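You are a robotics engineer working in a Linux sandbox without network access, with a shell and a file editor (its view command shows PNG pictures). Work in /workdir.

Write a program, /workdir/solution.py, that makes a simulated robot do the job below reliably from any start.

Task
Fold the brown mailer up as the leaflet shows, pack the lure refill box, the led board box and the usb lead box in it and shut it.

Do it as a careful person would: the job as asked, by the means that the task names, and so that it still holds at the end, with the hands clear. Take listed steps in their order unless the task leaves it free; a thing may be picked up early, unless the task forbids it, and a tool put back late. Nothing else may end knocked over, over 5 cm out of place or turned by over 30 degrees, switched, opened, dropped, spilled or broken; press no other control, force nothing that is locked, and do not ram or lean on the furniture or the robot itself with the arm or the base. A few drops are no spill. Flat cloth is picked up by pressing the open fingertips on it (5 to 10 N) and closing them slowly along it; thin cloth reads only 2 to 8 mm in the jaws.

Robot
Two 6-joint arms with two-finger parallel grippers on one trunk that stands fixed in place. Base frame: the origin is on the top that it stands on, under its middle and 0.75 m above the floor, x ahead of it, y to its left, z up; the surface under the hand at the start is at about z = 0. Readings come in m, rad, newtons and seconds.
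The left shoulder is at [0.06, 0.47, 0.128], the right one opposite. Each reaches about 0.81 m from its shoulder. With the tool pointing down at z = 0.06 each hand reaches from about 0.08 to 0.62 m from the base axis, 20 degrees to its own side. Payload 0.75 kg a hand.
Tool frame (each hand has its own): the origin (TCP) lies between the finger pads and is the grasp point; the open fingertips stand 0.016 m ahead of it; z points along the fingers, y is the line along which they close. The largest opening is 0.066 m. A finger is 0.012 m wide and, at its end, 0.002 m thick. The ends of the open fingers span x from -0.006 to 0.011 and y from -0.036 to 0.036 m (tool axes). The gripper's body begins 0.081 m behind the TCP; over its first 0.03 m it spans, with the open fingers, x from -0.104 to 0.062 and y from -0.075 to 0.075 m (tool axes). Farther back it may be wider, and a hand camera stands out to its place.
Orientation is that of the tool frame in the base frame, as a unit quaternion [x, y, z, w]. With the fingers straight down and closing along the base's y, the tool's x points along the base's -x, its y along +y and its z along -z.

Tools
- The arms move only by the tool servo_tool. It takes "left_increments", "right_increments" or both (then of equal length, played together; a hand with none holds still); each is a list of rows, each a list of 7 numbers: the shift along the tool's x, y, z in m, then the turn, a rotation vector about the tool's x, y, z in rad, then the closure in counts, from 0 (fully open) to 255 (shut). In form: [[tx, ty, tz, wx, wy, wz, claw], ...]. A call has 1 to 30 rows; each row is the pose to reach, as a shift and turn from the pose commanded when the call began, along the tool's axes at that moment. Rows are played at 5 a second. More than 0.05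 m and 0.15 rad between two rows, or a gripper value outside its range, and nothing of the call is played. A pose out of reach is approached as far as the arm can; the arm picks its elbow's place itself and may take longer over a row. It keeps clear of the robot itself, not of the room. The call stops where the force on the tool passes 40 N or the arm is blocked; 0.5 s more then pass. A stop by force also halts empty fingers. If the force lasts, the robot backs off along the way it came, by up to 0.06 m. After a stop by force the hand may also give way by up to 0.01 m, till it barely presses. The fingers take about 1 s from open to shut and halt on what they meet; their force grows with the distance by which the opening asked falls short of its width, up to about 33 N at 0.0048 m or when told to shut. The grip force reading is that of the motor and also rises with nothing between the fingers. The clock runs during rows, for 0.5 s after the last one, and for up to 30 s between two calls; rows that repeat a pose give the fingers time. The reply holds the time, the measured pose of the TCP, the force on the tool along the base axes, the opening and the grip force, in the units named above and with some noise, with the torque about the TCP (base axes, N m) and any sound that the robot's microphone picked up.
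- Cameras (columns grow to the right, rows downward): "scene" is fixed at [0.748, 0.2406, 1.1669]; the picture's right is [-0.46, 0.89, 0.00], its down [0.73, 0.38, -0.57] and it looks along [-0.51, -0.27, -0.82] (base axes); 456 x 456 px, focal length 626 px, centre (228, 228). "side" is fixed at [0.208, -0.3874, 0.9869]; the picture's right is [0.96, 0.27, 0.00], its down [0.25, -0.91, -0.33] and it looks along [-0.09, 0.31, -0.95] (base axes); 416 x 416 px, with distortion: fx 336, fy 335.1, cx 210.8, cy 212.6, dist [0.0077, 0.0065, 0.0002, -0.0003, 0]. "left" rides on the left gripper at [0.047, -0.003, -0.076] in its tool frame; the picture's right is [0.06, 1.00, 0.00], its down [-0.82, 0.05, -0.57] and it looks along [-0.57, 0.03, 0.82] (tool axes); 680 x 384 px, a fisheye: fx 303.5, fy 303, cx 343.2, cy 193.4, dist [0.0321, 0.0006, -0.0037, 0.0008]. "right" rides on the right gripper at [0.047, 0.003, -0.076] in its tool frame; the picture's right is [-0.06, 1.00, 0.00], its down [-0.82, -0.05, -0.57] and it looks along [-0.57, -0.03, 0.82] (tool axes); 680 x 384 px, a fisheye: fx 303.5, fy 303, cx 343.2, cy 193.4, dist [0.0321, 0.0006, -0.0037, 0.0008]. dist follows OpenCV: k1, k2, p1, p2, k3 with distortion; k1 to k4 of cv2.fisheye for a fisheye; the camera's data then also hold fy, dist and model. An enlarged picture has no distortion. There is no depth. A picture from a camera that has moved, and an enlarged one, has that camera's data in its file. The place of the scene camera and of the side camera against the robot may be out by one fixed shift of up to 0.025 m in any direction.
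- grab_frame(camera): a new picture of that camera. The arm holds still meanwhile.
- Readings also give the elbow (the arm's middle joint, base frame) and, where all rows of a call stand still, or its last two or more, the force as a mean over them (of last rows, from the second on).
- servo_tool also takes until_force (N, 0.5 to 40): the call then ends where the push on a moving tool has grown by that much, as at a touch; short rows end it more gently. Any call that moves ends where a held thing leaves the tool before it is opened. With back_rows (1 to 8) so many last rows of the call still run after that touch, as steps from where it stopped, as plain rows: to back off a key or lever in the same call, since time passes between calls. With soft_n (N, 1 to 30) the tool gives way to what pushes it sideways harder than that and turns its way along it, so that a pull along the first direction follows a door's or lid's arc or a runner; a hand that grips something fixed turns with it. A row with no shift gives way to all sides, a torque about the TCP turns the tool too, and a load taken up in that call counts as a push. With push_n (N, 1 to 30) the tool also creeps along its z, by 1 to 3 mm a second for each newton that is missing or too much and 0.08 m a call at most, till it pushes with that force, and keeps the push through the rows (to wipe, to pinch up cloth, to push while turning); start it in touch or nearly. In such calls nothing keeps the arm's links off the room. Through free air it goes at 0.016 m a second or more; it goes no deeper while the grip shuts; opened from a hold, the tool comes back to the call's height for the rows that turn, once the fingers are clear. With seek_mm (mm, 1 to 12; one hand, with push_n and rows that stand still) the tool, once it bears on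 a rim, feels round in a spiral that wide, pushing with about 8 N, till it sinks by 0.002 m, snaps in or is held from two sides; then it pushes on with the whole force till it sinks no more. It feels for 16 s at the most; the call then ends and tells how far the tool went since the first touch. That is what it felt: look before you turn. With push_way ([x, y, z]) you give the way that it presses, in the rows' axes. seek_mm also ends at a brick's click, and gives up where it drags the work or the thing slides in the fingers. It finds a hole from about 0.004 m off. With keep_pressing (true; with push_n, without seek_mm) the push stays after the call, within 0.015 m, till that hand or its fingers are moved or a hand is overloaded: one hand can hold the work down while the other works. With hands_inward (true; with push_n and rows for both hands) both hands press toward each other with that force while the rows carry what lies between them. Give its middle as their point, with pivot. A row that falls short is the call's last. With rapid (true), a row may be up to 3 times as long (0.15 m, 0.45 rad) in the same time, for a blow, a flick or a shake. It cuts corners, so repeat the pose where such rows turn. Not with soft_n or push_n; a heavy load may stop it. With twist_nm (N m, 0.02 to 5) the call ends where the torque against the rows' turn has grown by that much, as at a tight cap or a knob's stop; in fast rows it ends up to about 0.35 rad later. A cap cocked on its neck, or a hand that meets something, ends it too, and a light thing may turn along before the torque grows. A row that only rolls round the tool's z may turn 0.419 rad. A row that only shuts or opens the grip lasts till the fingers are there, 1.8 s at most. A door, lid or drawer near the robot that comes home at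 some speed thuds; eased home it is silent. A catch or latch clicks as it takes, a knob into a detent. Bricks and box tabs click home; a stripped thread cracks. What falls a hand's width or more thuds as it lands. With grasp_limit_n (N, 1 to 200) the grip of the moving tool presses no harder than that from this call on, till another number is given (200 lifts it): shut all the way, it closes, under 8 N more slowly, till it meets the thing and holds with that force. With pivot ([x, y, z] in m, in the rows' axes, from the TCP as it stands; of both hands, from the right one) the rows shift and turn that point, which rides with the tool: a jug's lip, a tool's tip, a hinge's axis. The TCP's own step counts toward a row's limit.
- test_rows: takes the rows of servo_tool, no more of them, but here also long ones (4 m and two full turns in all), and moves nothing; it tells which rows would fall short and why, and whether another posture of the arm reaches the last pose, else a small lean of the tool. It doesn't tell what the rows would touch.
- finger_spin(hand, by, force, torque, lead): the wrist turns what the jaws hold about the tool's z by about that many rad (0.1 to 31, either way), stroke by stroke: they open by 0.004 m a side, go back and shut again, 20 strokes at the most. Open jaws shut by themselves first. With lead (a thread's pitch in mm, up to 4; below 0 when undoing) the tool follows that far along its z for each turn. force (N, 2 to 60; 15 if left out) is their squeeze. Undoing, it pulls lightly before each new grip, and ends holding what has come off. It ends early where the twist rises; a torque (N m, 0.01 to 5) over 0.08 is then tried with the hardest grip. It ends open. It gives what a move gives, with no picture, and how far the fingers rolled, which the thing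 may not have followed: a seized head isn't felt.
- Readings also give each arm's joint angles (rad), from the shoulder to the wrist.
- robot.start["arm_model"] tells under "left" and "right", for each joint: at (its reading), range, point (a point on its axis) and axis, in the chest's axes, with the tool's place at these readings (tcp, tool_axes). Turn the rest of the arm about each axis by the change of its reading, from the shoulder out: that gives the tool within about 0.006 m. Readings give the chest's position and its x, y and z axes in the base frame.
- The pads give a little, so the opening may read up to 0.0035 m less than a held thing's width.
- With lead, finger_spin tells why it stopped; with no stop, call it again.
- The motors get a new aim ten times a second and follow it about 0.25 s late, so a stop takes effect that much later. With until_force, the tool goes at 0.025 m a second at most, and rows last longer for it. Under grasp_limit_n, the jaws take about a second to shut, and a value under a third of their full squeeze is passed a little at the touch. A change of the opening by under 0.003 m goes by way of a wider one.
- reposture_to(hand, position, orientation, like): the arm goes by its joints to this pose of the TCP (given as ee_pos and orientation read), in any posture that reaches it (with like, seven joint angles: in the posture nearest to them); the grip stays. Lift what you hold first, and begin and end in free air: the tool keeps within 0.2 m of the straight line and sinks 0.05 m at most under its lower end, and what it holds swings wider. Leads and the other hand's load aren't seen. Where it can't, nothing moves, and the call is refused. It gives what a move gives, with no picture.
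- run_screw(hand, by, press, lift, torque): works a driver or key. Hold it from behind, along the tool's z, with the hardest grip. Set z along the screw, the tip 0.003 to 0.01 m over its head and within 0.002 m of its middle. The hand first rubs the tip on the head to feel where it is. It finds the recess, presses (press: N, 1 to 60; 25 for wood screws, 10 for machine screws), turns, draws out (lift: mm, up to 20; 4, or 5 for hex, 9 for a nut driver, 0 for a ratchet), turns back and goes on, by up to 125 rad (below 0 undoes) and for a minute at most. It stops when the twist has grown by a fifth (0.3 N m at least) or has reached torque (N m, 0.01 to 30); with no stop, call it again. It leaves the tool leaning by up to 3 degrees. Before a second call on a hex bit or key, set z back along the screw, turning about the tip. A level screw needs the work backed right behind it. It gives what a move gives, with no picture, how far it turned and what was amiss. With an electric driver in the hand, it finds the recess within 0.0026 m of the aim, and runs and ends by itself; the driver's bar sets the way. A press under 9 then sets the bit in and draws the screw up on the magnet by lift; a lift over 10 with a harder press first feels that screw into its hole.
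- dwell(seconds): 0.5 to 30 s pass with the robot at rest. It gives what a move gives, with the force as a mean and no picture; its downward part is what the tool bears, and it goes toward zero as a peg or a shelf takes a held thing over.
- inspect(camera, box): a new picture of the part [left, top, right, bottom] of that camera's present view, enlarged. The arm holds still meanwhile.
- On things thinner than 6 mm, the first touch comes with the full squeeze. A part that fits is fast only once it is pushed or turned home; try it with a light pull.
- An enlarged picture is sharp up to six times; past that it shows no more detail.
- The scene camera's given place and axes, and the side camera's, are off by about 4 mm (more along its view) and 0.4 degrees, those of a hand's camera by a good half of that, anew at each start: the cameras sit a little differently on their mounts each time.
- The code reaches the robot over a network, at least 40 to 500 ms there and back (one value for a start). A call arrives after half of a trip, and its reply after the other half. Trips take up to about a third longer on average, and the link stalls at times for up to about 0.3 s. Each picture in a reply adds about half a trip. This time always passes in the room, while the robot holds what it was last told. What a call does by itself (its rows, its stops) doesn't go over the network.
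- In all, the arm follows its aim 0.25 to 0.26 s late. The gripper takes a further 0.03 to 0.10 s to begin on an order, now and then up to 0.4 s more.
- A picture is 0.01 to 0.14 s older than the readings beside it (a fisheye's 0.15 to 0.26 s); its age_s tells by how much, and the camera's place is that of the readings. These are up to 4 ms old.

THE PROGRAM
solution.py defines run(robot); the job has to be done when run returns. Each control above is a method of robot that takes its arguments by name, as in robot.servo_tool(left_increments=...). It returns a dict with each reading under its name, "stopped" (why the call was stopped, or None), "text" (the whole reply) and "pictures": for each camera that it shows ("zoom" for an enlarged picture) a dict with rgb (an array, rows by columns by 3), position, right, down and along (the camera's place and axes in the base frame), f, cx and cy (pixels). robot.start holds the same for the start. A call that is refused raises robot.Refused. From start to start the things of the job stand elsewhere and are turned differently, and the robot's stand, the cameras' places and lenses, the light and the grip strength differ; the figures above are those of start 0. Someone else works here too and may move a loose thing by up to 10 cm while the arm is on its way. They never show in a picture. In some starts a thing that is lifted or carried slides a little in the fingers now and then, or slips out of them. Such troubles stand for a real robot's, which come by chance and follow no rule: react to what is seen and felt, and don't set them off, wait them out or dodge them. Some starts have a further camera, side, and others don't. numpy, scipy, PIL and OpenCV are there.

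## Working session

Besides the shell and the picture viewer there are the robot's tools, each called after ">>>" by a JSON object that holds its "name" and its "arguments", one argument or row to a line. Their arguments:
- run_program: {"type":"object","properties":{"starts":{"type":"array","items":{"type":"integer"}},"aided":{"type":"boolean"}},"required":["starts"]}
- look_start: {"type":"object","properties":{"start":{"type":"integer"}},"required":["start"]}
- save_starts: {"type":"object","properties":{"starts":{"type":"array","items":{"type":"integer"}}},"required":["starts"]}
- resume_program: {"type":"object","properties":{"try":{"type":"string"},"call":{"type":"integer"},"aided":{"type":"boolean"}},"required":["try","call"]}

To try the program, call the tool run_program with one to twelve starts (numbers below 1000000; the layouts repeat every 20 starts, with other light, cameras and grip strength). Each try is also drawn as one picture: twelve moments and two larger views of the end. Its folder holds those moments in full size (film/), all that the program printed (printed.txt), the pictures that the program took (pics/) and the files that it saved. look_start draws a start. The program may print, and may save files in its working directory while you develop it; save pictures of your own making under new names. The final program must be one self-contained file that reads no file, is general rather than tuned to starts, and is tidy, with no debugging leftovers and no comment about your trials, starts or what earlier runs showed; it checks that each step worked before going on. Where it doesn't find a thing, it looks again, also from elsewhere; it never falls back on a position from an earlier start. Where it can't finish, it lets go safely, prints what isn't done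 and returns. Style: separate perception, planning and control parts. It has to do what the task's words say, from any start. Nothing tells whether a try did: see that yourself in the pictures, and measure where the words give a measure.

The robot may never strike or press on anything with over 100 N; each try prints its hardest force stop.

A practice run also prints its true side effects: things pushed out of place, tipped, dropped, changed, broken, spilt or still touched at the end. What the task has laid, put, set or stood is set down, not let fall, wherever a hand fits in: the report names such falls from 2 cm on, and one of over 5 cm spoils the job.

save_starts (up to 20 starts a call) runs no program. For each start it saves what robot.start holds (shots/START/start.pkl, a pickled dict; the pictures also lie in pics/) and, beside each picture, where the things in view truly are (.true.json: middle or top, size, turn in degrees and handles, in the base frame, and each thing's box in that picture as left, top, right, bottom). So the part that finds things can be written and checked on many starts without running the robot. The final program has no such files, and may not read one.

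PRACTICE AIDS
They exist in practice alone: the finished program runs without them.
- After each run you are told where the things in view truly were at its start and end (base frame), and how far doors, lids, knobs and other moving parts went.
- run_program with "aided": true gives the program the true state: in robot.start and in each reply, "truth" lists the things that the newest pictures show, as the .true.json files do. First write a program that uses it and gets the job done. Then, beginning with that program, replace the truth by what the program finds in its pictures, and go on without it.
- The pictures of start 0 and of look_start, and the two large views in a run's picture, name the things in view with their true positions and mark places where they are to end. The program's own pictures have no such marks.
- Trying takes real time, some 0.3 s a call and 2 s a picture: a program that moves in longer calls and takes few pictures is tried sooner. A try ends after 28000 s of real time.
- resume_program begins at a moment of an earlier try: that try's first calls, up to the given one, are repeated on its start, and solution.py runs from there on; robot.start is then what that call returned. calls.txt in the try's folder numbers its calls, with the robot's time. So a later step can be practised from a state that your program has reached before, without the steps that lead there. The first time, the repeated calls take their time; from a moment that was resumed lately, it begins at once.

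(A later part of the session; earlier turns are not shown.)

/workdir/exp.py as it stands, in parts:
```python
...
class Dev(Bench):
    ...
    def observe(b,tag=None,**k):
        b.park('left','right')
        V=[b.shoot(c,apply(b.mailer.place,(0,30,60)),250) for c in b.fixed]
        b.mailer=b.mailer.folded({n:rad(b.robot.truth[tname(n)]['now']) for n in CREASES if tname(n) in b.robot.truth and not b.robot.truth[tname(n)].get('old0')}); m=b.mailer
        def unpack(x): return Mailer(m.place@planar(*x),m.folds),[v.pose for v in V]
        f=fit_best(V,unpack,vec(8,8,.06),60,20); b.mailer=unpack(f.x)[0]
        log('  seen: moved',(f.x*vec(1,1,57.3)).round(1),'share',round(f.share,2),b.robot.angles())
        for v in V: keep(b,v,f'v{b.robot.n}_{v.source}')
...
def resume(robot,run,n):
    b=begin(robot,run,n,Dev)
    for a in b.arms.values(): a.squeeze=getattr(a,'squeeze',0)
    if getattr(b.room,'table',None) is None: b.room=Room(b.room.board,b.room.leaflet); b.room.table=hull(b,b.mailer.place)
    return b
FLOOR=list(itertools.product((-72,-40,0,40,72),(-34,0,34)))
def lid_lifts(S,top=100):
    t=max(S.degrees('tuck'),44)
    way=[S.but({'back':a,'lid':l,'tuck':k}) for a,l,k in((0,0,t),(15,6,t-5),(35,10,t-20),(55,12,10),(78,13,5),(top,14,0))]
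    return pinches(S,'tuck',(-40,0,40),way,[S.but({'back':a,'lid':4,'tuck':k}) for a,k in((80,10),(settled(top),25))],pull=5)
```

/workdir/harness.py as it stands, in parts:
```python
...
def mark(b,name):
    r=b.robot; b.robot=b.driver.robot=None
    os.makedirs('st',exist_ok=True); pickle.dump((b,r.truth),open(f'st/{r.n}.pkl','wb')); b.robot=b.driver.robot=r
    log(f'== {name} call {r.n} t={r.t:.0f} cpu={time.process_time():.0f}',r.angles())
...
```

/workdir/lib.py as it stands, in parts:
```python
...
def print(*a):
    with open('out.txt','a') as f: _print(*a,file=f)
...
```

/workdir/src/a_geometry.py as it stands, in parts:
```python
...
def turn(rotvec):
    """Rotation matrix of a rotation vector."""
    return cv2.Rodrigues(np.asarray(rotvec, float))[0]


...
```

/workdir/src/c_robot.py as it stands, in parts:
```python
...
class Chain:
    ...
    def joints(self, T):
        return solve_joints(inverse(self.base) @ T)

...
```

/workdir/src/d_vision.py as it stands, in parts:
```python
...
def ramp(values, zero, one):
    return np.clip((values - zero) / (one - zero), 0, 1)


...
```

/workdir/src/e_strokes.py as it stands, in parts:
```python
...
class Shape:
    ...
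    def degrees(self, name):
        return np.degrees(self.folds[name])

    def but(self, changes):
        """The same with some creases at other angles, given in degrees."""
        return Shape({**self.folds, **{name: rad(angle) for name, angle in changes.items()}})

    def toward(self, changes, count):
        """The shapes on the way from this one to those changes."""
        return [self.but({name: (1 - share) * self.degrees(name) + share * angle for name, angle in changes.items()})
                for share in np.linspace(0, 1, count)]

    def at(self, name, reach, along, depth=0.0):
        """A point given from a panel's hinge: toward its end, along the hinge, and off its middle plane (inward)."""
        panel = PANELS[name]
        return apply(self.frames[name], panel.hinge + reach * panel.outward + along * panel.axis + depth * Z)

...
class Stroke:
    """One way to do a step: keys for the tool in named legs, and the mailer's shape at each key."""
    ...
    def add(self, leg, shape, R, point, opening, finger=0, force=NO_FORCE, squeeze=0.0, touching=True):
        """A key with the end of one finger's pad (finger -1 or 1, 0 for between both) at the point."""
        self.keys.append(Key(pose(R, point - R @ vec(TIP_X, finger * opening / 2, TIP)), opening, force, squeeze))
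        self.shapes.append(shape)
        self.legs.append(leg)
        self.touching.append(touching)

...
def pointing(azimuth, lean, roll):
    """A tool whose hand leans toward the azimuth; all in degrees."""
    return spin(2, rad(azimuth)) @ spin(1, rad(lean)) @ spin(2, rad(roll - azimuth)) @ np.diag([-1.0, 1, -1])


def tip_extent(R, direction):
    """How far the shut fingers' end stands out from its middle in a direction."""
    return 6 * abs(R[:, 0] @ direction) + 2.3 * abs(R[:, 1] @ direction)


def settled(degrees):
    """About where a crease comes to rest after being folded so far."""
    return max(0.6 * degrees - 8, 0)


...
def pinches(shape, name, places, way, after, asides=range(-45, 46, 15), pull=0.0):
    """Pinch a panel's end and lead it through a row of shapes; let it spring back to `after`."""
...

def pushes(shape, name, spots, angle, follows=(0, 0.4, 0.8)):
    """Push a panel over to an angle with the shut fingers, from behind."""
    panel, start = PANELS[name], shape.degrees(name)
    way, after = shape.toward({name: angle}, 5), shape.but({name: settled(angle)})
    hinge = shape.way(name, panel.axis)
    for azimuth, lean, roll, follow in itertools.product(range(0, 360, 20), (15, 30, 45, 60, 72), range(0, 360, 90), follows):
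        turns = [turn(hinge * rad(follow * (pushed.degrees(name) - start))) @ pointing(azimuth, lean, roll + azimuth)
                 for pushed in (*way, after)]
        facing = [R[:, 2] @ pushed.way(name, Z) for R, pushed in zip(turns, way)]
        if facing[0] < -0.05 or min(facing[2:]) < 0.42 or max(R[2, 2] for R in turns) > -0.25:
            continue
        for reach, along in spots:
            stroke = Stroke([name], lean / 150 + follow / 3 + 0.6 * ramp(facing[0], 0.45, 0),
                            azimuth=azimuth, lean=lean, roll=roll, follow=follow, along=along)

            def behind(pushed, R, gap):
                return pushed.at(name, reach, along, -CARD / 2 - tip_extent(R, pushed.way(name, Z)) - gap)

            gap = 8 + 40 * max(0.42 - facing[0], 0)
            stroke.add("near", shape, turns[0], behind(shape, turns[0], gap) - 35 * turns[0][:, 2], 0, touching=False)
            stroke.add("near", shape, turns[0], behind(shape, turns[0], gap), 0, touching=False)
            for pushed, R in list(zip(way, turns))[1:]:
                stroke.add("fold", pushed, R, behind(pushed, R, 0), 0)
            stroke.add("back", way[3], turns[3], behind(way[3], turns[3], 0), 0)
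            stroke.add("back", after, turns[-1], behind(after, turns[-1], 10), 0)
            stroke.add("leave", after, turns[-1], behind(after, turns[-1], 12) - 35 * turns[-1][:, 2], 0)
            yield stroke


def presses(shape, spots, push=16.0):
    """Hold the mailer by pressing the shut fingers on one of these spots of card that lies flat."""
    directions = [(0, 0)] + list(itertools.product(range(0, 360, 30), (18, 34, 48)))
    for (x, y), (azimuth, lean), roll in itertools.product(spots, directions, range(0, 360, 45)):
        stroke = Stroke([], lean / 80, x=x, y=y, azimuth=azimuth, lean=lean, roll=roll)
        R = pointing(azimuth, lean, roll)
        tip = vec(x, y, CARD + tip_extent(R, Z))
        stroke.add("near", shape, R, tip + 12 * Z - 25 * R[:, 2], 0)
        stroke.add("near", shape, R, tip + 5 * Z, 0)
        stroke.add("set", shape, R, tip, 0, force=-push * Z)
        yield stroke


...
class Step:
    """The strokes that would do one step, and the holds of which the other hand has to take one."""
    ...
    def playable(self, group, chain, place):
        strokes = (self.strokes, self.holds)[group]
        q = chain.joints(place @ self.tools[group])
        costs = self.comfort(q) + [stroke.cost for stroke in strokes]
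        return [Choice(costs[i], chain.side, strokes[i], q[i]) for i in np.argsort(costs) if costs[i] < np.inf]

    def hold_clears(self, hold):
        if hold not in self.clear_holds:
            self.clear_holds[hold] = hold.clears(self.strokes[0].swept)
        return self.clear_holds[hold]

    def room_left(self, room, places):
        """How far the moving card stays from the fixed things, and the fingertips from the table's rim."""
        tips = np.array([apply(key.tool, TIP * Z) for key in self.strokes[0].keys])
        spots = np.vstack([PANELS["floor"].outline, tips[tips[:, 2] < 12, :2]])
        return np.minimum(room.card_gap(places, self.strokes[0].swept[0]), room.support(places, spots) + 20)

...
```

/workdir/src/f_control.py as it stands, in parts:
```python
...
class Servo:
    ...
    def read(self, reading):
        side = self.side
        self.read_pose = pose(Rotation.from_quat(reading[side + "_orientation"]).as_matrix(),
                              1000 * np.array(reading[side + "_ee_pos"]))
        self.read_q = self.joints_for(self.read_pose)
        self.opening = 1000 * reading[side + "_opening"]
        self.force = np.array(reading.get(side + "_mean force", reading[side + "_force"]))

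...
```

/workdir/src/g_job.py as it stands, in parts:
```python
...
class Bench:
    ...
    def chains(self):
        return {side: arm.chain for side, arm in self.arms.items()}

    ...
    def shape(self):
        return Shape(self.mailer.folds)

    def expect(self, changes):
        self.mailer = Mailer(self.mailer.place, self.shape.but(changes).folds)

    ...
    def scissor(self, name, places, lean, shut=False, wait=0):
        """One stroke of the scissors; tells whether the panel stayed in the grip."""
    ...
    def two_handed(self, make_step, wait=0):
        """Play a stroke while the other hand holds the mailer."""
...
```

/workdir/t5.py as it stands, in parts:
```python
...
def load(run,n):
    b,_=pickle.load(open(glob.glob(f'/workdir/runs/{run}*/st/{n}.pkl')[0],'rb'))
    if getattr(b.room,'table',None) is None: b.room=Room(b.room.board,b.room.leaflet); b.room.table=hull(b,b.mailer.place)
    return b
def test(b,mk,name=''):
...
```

View /workdir/my/leaf.png

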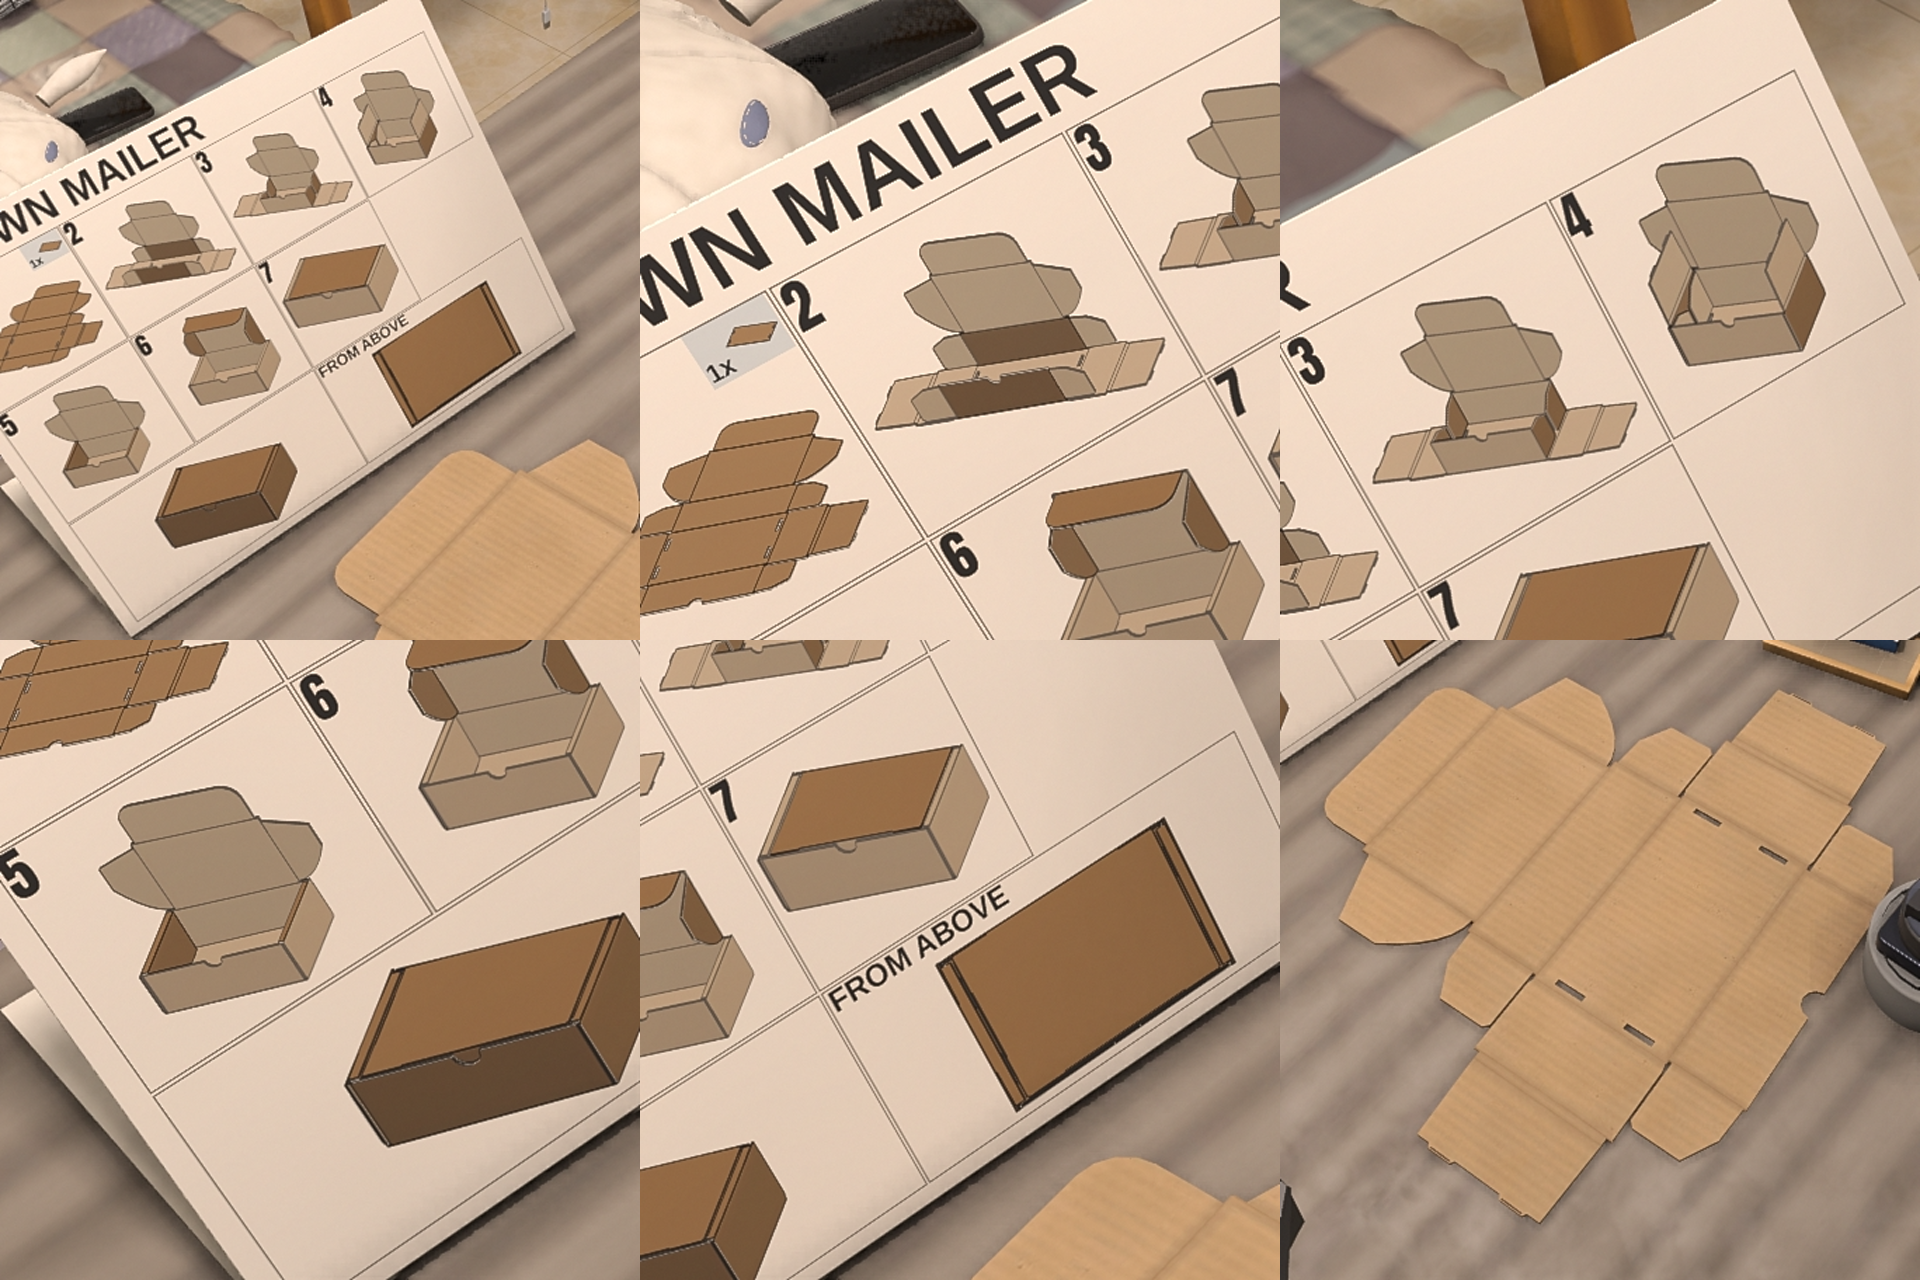

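```bash
cd /workdir; python3 -c "
import json
T=json.load(open('shots/8/pics/000_scene.true.json'))
for t in (T if isinstance(T,list) else T['things']): print(json.dumps(t)[:420])
"; ls runs/022_start8 | head -30
```

```text
{"name": "brown mailer", "centre": [0.206, -0.016, 0.002], "size": [0.186, 0.113, 0.003], "yaw": -109.0, "tilt": 0, "foot_top_z": [0.0, 0.003], "box": [204, 240, 278, 296]}
{"name": "lure refill box", "centre": [0.133, -0.321, 0.02], "size": [0.075, 0.046, 0.016], "yaw": -94.0, "tilt": 0, "foot_top_z": [0.012, 0.028], "box": [302, 198, 328, 222]}
{"name": "brown mailer inside", "top": [0.21, -0.018, 0.003], "size": [0.142, 0.086], "yaw": -109.0}
{"name": "led board box", "centre": [0.221, -0.322, 0.02], "size": [0.07, 0.05, 0.016], "yaw": -91.0, "tilt": 0, "foot_top_z": [0.012, 0.028], "box": [279, 186, 304, 209]}
{"name": "usb lead box", "centre": [0.309, -0.322, 0.021], "size": [0.08, 0.042, 0.017], "yaw": -87.0, "tilt": 0, "foot_top_z": [0.012, 0.029], "box": [256, 174, 280, 197]}
{"name": "spares board", "centre": [0.221, -0.322, 0.006], "size": [0.13, 0.28, 0.012], "yaw": -91.0, "tilt": 0, "foot_top_z": [0.0, 0.012], "box": [244, 169, 340, 234]}
{"name": "brown mailer right lid wing", "centre": [0.338, -0.172, 0.002], "handles": [[0.341, -0.198, 0.002]], "moves": "turns", "axis": [-0.95, 0.32, 0.0], "pivot": [0.343, -0.15, 0.002], "now": 0.0, "shut_open": [90.0, 0.0], "box": [220, 204, 244, 228]}
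{"name": "brown mailer right back ear", "centre": [0.251, -0.153, 0.002], "handles": [[0.241, -0.17, 0.002]], "moves": "turns", "axis": [-0.95, 0.32, 0.0], "pivot": [0.261, -0.13, 0.002], "now": 0.0, "shut_open": [90.0, 0.0], "box": [242, 223, 266, 240]}
{"name": "brown mailer right inner wall", "centre": [0.143, -0.2, 0.002], "handles": [[0.136, -0.222, 0.002]], "moves": "turns", "axis": [-0.95, 0.32, 0.0], "pivot": [0.153, -0.171, 0.002], "now": 0.0, "shut_open": [90.0, 0.0], "box": [273, 222, 310, 253]}
{"name": "brown mailer left inner wall", "centre": [0.269, 0.167, 0.002], "handles": [[0.276, 0.189, 0.002]], "moves": "turns", "axis": [0.95, -0.32, 0.0], "pivot": [0.259, 0.138, 0.002], "now": 0.0, "shut_open": [90.0, 0.0], "box": [167, 282, 206, 319]}
{"name": "brown mailer right wall top", "centre": [0.154, -0.168, 0.002], "moves": "turns", "axis": [-0.95, 0.32, 0.0], "pivot": [0.156, -0.164, 0.002], "now": 0.0, "shut_open": [90.0, 0.0], "box": [272, 230, 295, 254]}
{"name": "brown mailer right outer wall", "centre": [0.166, -0.135, 0.002], "moves": "turns", "axis": [-0.95, 0.32, 0.0], "pivot": [0.176, -0.105, 0.002], "now": -0.0, "shut_open": [90.0, 0.0], "box": [255, 230, 295, 265]}
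{"name": "brown mailer left wall top", "centre": [0.258, 0.135, 0.002], "moves": "turns", "axis": [0.95, -0.32, 0.0], "pivot": [0.257, 0.132, 0.002], "now": 0.0, "shut_open": [90.0, 0.0], "box": [185, 281, 208, 308]}
{"name": "brown mailer lid", "centre": [0.371, -0.073, 0.002], "moves": "turns", "axis": [-0.32, -0.95, 0.0], "pivot": [0.319, -0.055, 0.002], "now": -0.0, "shut_open": [90.0, 0.0], "box": [175, 207, 239, 254]}
{"name": "brown mailer tuck flap", "centre": [0.449, -0.099, 0.002], "handles": [[0.468, -0.106, 0.002]], "moves": "turns", "axis": [-0.32, -0.95, 0.0], "pivot": [0.423, -0.09, 0.002], "now": -0.0, "shut_open": [90.0, 0.0], "box": [169, 199, 217, 230]}
{"name": "brown mailer back wall", "centre": [0.29, -0.045, 0.002], "moves": "turns", "axis": [-0.32, -0.95, 0.0], "pivot": [0.26, -0.035, 0.002], "now": -0.0, "shut_open": [90.0, 0.0], "box": [193, 228, 254, 269]}
a.pkl
a.png
b.pkl
b.png
c.pkl
c.png
calls.txt
d_scene.pkl
d_scene.png
d_side.pkl
d_side.png
film
film.png
out.txt
pics
printed.txt
solution.py
st
```

```bash
cd /workdir; cat > t6.py <<'E'
from t5 import *
b=load('020',49)
b.expect({'front':75,'tuck':36})
S=b.shape
st=Step(lid_lifts(S),presses(S,FLOOR,20))
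print(len(st.strokes),sum(s.sound for s in st.strokes))
print('room',st.room_left(b.room,b.mailer.place[None]))
for side,c in b.chains.items():
    P=st.playable(0,c,b.mailer.place); print(side,len(P),[(round(p.cost,2),p.stroke.notes) for p in P[:3]])
    H=st.playable(1,c,b.mailer.place); H=[h for h in H if st.hold_clears(h.stroke)]; print('  holds',len(H),[(round(p.cost,2),p.stroke.notes) for p in H[:3]])
from collections import Counter
print(Counter((h.notes['y'],h.notes['lean']) for h in st.holds if st.hold_clears(h)))
E
timeout 300 python3 t6.py
```

```text
42 30
room [21.96]
left 0 []
  holds 0 []
right 8 [(np.float64(0.5), {'along': 40, 'aside': 30, 'flip': -1}), (np.float64(0.53), {'along': 40, 'aside': 15, 'flip': -1}), (np.float64(0.6), {'along': 0, 'aside': 30, 'flip': -1})]
  holds 0 []
Counter()
```

```bash
cd /workdir; python3 - <<'E'
import re
p='src/e_strokes.py'; s=open(p).read()
a=s.index('def pushes('); b=s.index('def presses(')
s=s[:a]+'''def pushes(shape, crease, angle, spots, follows=(0, 0.4, 0.8)):
    """Fold a crease to an angle by pushing with the shut fingers from behind, at one of the spots (panel, reach, along)."""
    start = shape.degrees(crease)
    way, after = shape.toward({crease: angle}, 6), shape.but({crease: max(settled(angle), start)})
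    hinge = shape.way(crease, PANELS[crease].axis)
    for azimuth, lean, roll, follow in itertools.product(range(0, 360, 20), (15, 30, 45, 60, 72), range(0, 360, 90), follows):
        turns = [turn(hinge * rad(follow * (pushed.degrees(crease) - start))) @ pointing(azimuth, lean, roll + azimuth)
                 for pushed in (*way, after)]
        facing = [R[:, 2] @ pushed.way(crease, Z) for R, pushed in zip(turns, way)]
        if facing[0] < -0.05 or min(facing[2:]) < 0.42 or max(R[2, 2] for R in turns) > -0.25:
            continue
        for name, reach, along in spots:
            stroke = Stroke([name], lean / 150 + follow / 3 + 0.6 * ramp(facing[0], 0.45, 0),
                            azimuth=azimuth, lean=lean, roll=roll, follow=follow, reach=reach, along=along)

            def behind(pushed, R, gap):
                return pushed.at(name, reach, along, -CARD / 2 - tip_extent(R, pushed.way(name, Z)) - gap)

            gap = 8 + 40 * max(0.42 - facing[0], 0)
            stroke.add("near", shape, turns[0], behind(shape, turns[0], gap) - 35 * turns[0][:, 2], 0, touching=False)
            stroke.add("near", shape, turns[0], behind(shape, turns[0], gap), 0, touching=False)
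            for pushed, R in list(zip(way, turns))[1:]:
                stroke.add("fold", pushed, R, behind(pushed, R, 0), 0)
            for pushed, R in list(zip(way, turns))[-2::-1]:
                if pushed.folds[crease] > after.folds[crease]:
                    stroke.add("back", pushed, R, behind(pushed, R, 0), 0)
            stroke.add("back", after, turns[-1], behind(after, turns[-1], 12), 0)
            stroke.add("leave", after, turns[-1], behind(after, turns[-1], 14) - 35 * turns[-1][:, 2], 0)
            yield stroke


'''+s[b:]
s=s.replace('''        q = chain.joints(place @ self.tools[group])
''','''        if not strokes:
            return []
        q = chain.joints(place @ self.tools[group])
''')
open(p,'w').write(s)
E
cat >> exp.py <<'E'
SIDE=[(s*x,y) for s in(-1,1) for x in(104,135,180) for y in(-35,0,35)]
def lid_lifts(S,top=100):
    t=max(S.degrees('tuck'),44)
    way=[S.but({'back':a,'lid':l,'tuck':k}) for a,l,k in((0,0,t),(15,6,t-5),(35,10,t-20),(55,12,10),(78,13,5),(top,14,0))]
    return pinches(S,'tuck',(-40,0,40),way,[S.but({'back':a,'lid':4,'tuck':k}) for a,k in((80,10),(settled(top),15))],pull=2)
def back_pushes(S,a=138): return pushes(S,'back',a,[('lid',r,x) for r in(12,40) for x in(-55,0,55)])
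def ear_pushes(S,n,s,a=140): return pushes(S,(n,s),a,[((n,s),38,np.dot(PANELS[n,s].axis,Y)*(1 if n[0]=='b' else -1)*96)])
E
cat > t6.py <<'E'
from t5 import *
b=load('020',49)
b.expect({'front':75,'tuck':36})
test(b,lambda S:Step(lid_lifts(S),presses(S,SIDE,20)),'lid')
test(b,lambda S:Step(back_pushes(S),presses(S,SIDE)),'back')
for n in('front ear','back ear'):
  for s in(-1,1):
    test(b,lambda S:Step(ear_pushes(S,n,s),presses(S,[p for p in SIDE if p[0]*s<0]+[(-72*s,0)])),n)
E
timeout 500 python3 t6.py
```

```text
lid 42 sound 30 here None 0.5 3.7s
  slide left 8 [162.7 117.3 -59. ] 0.04 7.4 22.3s
    ('left', {'along': -40, 'aside': 0, 'flip': 1}) ('right', {'x': 180, 'y': -35, 'azimuth': 0, 'lean': 0, 'roll': 0})
back 816 sound 13 here 0.71 2.0 10.6s
    ('left', {'azimuth': 100, 'lean': 72, 'roll': 90, 'follow': 0, 'reach': 12, 'along': -55}) ('right', {'x': 180, 'y': 0, 'azimuth': 0, 'lean': 18, 'roll': 0})
front ear 68 sound 22 here 2.25 1.1 3.5s
  slide left 10 [ 242.7   77.3 -149. ] 0.56 9.9 31.9s
    ('left', {'azimuth': 240, 'lean': 60, 'roll': 270, 'follow': 0, 'reach': 38, 'along': -96}) ('right', {'x': 104, 'y': 0, 'azimuth': 0, 'lean': 0, 'roll': 270})
front ear 68 sound 22 here None 1.3 1.8s
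  slide left 13 [222.7  37.3 -29. ] 0.53 7.5 25.5s
    ('right', {'azimuth': 300, 'lean': 60, 'roll': 90, 'follow': 0, 'reach': 38, 'along': 96}) ('left', {'x': -72, 'y': 0, 'azimuth': 0, 'lean': 0, 'roll': 270})
back ear 68 sound 6 here None 1.0 1.2s
  slide left 10 [ 222.7  157.3 -119. ] 1.27 8.6 25.1s
    ('left', {'azimuth': 160, 'lean': 60, 'roll': 180, 'follow': 0, 'reach': 38, 'along': 96}) ('right', {'x': 135, 'y': 0, 'azimuth': 0, 'lean': 0, 'roll': 225})
back ear 68 sound 6 here None 1.1 1.3s
  slide left 19 [302.7 137.3  41. ] 0.71 9.1 23.3s
    ('left', {'azimuth': 60, 'lean': 60, 'roll': 270, 'follow': 1, 'reach': 38, 'along': -96}) ('right', {'x': -180, 'y': 35, 'azimuth': 0, 'lean': 0, 'roll': 270})
```

```bash
cd /workdir; cat > solution.py <<'E'
import sys; sys.path.insert(0,'/workdir')
from exp import *
def run(robot):
    b=resume(robot,'020',49); b.observe()
    P=(-65,-35,35,65)
    b.scissor('front',P,50); b.scissor('front',P,50); b.scissor('front',P,47,True,15)
    b.observe(); mark(b,'front')
    b.scissor('tuck',(-40,0,40),50); b.scissor('tuck',(-40,0,40),50)
    b.observe(); mark(b,'tuck')
    b.snaps=True
    b.two_handed(lambda S:Step(lid_lifts(S),presses(S,SIDE,20)),wait=5)
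    b.observe(); mark(b,'lid')
    b.two_handed(lambda S:Step(back_pushes(S),presses(S,SIDE)),wait=10)
    b.observe(); mark(b,'back')
E
```

```text
(no output)
```

>>> {"name": "resume_program", "arguments": {
  "try": "020_start8",
  "call": 49,
  "aided": true
}}

```text
start 8: the program crashed; ended at 531 s after 77 calls; force stops 0; side effects: none; picture: runs/024_start8/film.png
truly, at the start (base frame, m): brown mailer middle [0.206, -0.016, 0.002], turned -109.0 degrees; lure refill box middle [0.133, -0.321, 0.02], turned -94.0 degrees; brown mailer inside top [0.21, -0.018, 0.003], turned -109.0 degrees; led board box middle [0.221, -0.322, 0.02], turned -91.0 degrees; usb lead box middle [0.309, -0.322, 0.021], turned -87.0 degrees; spares board middle [0.221, -0.322, 0.006], turned -91.0 degrees; brown mailer right lid wing middle [0.338, -0.172, 0.002], turned to 0.0 degrees (shut 90.0, open 0.0); brown mailer right back ear middle [0.251, -0.153, 0.002], turned to 0.0 degrees (shut 90.0, open 0.0); brown mailer right inner wall middle [0.143, -0.2, 0.002], turned to 0.0 degrees (shut 90.0, open 0.0); brown mailer left inner wall middle [0.269, 0.167, 0.002], turned to 0.0 degrees (shut 90.0, open 0.0); brown mailer right wall top middle [0.154, -0.168, 0.002], turned to 0.0 degrees (shut 90.0, open 0.0); brown mailer right outer wall middle [0.166, -0.135, 0.002], turned to -0.0 degrees (shut 90.0, open 0.0); brown mailer left wall top middle [0.258, 0.135, 0.002], turned to 0.0 degrees (shut 90.0, open 0.0); brown mailer lid middle [0.371, -0.073, 0.002], turned to -0.0 degrees (shut 90.0, open 0.0); brown mailer tuck flap middle [0.449, -0.099, 0.002], turned to -0.0 degrees (shut 90.0, open 0.0); brown mailer back wall middle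 [0.29, -0.045, 0.002], turned to -0.0 degrees (shut 90.0, open 0.0)
truly, at the end (base frame, m): brown mailer middle [0.178, 0.017, 0.002], turned -120.0 degrees; lure refill box middle [0.133, -0.321, 0.02], turned -94.0 degrees; brown mailer inside top [0.182, 0.015, 0.003], turned -120.0 degrees; led board box middle [0.221, -0.322, 0.02], turned -91.0 degrees; usb lead box middle [0.309, -0.322, 0.021], turned -87.0 degrees; brown mailer right lid wing middle [0.193, -0.113, 0.118], turned to 0.6 degrees (shut 90.0, open 0.0); brown mailer right back ear middle [0.175, -0.114, 0.031], turned to -1.2 degrees (shut 90.0, open 0.0); brown mailer lid middle [0.246, -0.021, 0.118], turned to 1.4 degrees (shut 90.0, open 0.0); brown mailer back wall middle [0.232, -0.014, 0.033], turned to 78.9 degrees (shut 90.0, open 0.0); brown mailer tuck flap middle [0.251, -0.024, 0.199], turned to 17.2 degrees (shut 90.0, open 0.0); brown mailer right outer wall middle [0.116, -0.091, 0.002], turned to 0.0 degrees (shut 90.0, open 0.0); brown mailer right wall top middle [0.098, -0.121, 0.002], turned to 0.0 degrees (shut 90.0, open 0.0); brown mailer right inner wall middle [0.081, -0.151, 0.002], turned to 0.0 degrees (shut 90.0, open 0.0); brown mailer left lid wing middle [0.298, 0.07, 0.118], turned to 0.1 degrees (shut 90.0, open 0.0); brown mailer right front ear middle [0.065, -0.05, 0.031], turned to 0.0 degrees (shut 90.0, open 0.0); spares board middle [0.221, -0.322, 0.006], turned -91.0 degrees
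truly, parts that move: brown mailer right lid wing turns from 90 (shut) to 0 (open) degrees: 0 at the start, 0 to 0.6 on the way, 0.6 at the end; brown mailer right back ear turns from 90 (shut) to 0 (open) degrees: 0 at the start, -3 to 0.6 on the way, -1.2 at the end; brown mailer right inner wall turns from 90 (shut) to 0 (open) degrees: 0 at the start, 0 to 0 on the way, 0 at the end; brown mailer left inner wall turns from 90 (shut) to 0 (open) degrees: 0 at the start, 0 to 2.6 on the way, 0.5 at the end; brown mailer right wall top turns from 90 (shut) to 0 (open) degrees: 0 at the start, 0 to 0 on the way, 0 at the end; brown mailer right outer wall turns from 90 (shut) to 0 (open) degrees: -0 at the start, -0 to 0.4 on the way, 0 at the end; brown mailer left wall top turns from 90 (shut) to 0 (open) degrees: 0 at the start, -1.3 to 1.7 on the way, -0.5 at the end; brown mailer lid turns from 90 (shut) to 0 (open) degrees: -0 at the start, -0.9 to 10.2 on the way, 1.4 at the end
Traceback (most recent call last):
  File "solution.py", line 14, in run
    b.observe(); mark(b,'back')
    ~~~~~~~~~^^
  File "/workdir/exp.py", line 10, in observe
    b.park('left','right')
    ~~~~~~^^^^^^^^^^^^^^^^
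  File "/workdir/src/g_job.py", line 41, in park
    self.travel(side, PARKED[side])
    ~~~~~~~~~~~^^^^^^^^^^^^^^^^^^^^
  File "/workdir/src/g_job.py", line 35, in travel
    if not self.driver.swing(side, waypoints, opening):
           ~~~~~~~~~~~~~~~~~^^^^^^^^^^^^^^^^^^^^^^^^^^
  File "/workdir/src/f_control.py", line 123, in swing
    return self.play(side, [Row(q, opening, NO_FORCE, squeeze) for q in path[1:]], free=True)
           ~~~~~~~~~^^^^^^^^^^^^^^^^^^^^^^^^^^^^^^^^^^^^^^^^^^^^^^^^^^^^^^^^^^^^^^^^^^^^^^^^^
  File "/workdir/src/f_control.py", line 106, in play
    reply = self.note(self.robot.servo_tool(**{side + "_increments": increments}, **options))
                      ~~~~~~~~~~~~~~~~~~~~~^^^^^^^^^^^^^^^^^^^^^^^^^^^^^^^^^^^^^^^^^^^^^^^^^
  File "/workdir/harness.py", line 18, in f
    s.n+=1; r=getattr(s.robot,name)(**k); s.see(r); s.t=r.get('time',s.t)
              ~~~~~~~~~~~~~~~~~~~~~^^^^^
Refused: row 1 steps farther than a row can; nothing moved
```

```bash
cd /workdir; ./o 3 420 'f*' 'v*scene'
```

```text
/workdir/runs/024_start8
  seen: moved [-2.1 -0.8 -0.1] share 0.96 | FW=20? | [206, -14, 2] -109 t0
 plan 0.18 ('right', {'along': 65, 'aside': 0, 'flip': 1, 'span': 56}) 6s
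[57] fold r tip [-63.6 -74.8  23.6] err [ 2.9 -1.8  0.1] F [14. -3. 22.] op 54.1 | FW=70 | [207, -13, 2] -109 t0
 plan 0.01 ('right', {'along': 35, 'aside': 0, 'flip': 1, 'span': 50}) 0s
[63] fold r tip [-33.4 -67.   18.3] err [ 3.1  2.1 -3.3] F [14. -1. 21.] op 40.2 | FW=94 | [207, -13, 2] -109 t0
 plan 0.03 ('right', {'along': 35, 'aside': 0, 'flip': 1, 'span': 2}) 0s
[69] fold r tip [-35.4 -54.2   3.4] err [ 1.2 -0.6  0.2] F [10. -4. 24.] op 1.9 | FW=128 | [209, -12, 2] -109 t0
  seen: moved [-4.   0.8 -0.3] share 0.96 | FW=76? | [208, -11, 2] -109 t0
== front call 74 t=317 cpu=20 | FW=76? | [208, -11, 2] -109 t0
 slide right {'along': 40, 'aside': 0, 'flip': 1} [ 204.7  -16.9 -109.4] -> [ 184.7    3.1 -119.4] 2
  seen: moved [-0.9 -2.   0.6] share 0.95 | FW=75? | [187, 11, 2] -119 t0
 plan 0.0 ('right', {'along': 0, 'aside': 0, 'flip': -1, 'span': 59}) 15s
[87] fold r tip [  0.8 247.4  22.8] err [ 2.5  1.4 -1.8] F [-2.  4. 20.] op 53.8 | FW=75? TF=49 | [187, 11, 2] -119 t0
 plan 0.0 ('right', {'along': 0, 'aside': 0, 'flip': -1, 'span': 52}) 0s
[93] fold r tip [  0.3 239.9  22.2] err [ 2.  -2.6 -0.3] F [ 4.  1. 23.] op 51.5 | FW=75? TF=64 | [182, 15, 2] -119 t0
  seen: moved [-1.7 -6.2 -0. ] share 0.91 | FW=75? TF=31? | [182, 16, 2] -119 t0
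== tuck call 97 t=395 cpu=41 | FW=75? TF=31? | [182, 16, 2] -119 t0
 plan 0.5 ('right', {'along': 40, 'aside': 30, 'flip': -1}) ('left', {'x': -180, 'y': -35, 'azimuth': 0, 'lean': 0, 'roll': 90}) 10s
[105] fold r tip [ 35.4 -15.6 202.8] err [-2.9 -1.6  5. ] F [ 3.  5. -3.] op 2.1 | BW=104 FW=75 LIW=2 LOW=-2 L=6 TF=5 | [179, 16, 7] -120 t1
    | BW=104 FW=75 LIW=2 LOW=-2 L=6 TF=5 | [179, 16, 7] -120 t1
  seen: moved [ 0.7 -3.4 -1. ] share 0.92 | BW=54? FW=75? TF=17 | [179, 17, 2] -120 t0
== lid call 114 t=466 cpu=58 | BW=54? FW=75? TF=17 | [179, 17, 2] -120 t0
 plan 0.7 ('right', {'azimuth': 60, 'lean': 72, 'roll': 270, 'follow': 0, 'reach': 12, 'along': 55}) ('left', {'x': -180, 'y': 0, 'azimuth': 180, 'lean': 18, 'roll': 180}) 14s
[120] fold r tip [56.4  4.3 54.6] err [ 0.1  1.2 -0.4] F [-0.  4.  3.] op 0.0 | BW=135 FW=75? TF=17? | [178, 17, 2] -120 t0
    | BW=135 FW=75? TF=17? | [178, 17, 2] -120 t0
    s.n+=1; r=getattr(s.robot,name)(**k); s.see(r); s.t=r.get('time',s.t)
              ~~~~~~~~~~~~~~~~~~~~~^^^^^
           ~~~~~~~~~~~~^^
Refused: row 1 steps farther than a row can; nothing moved
```

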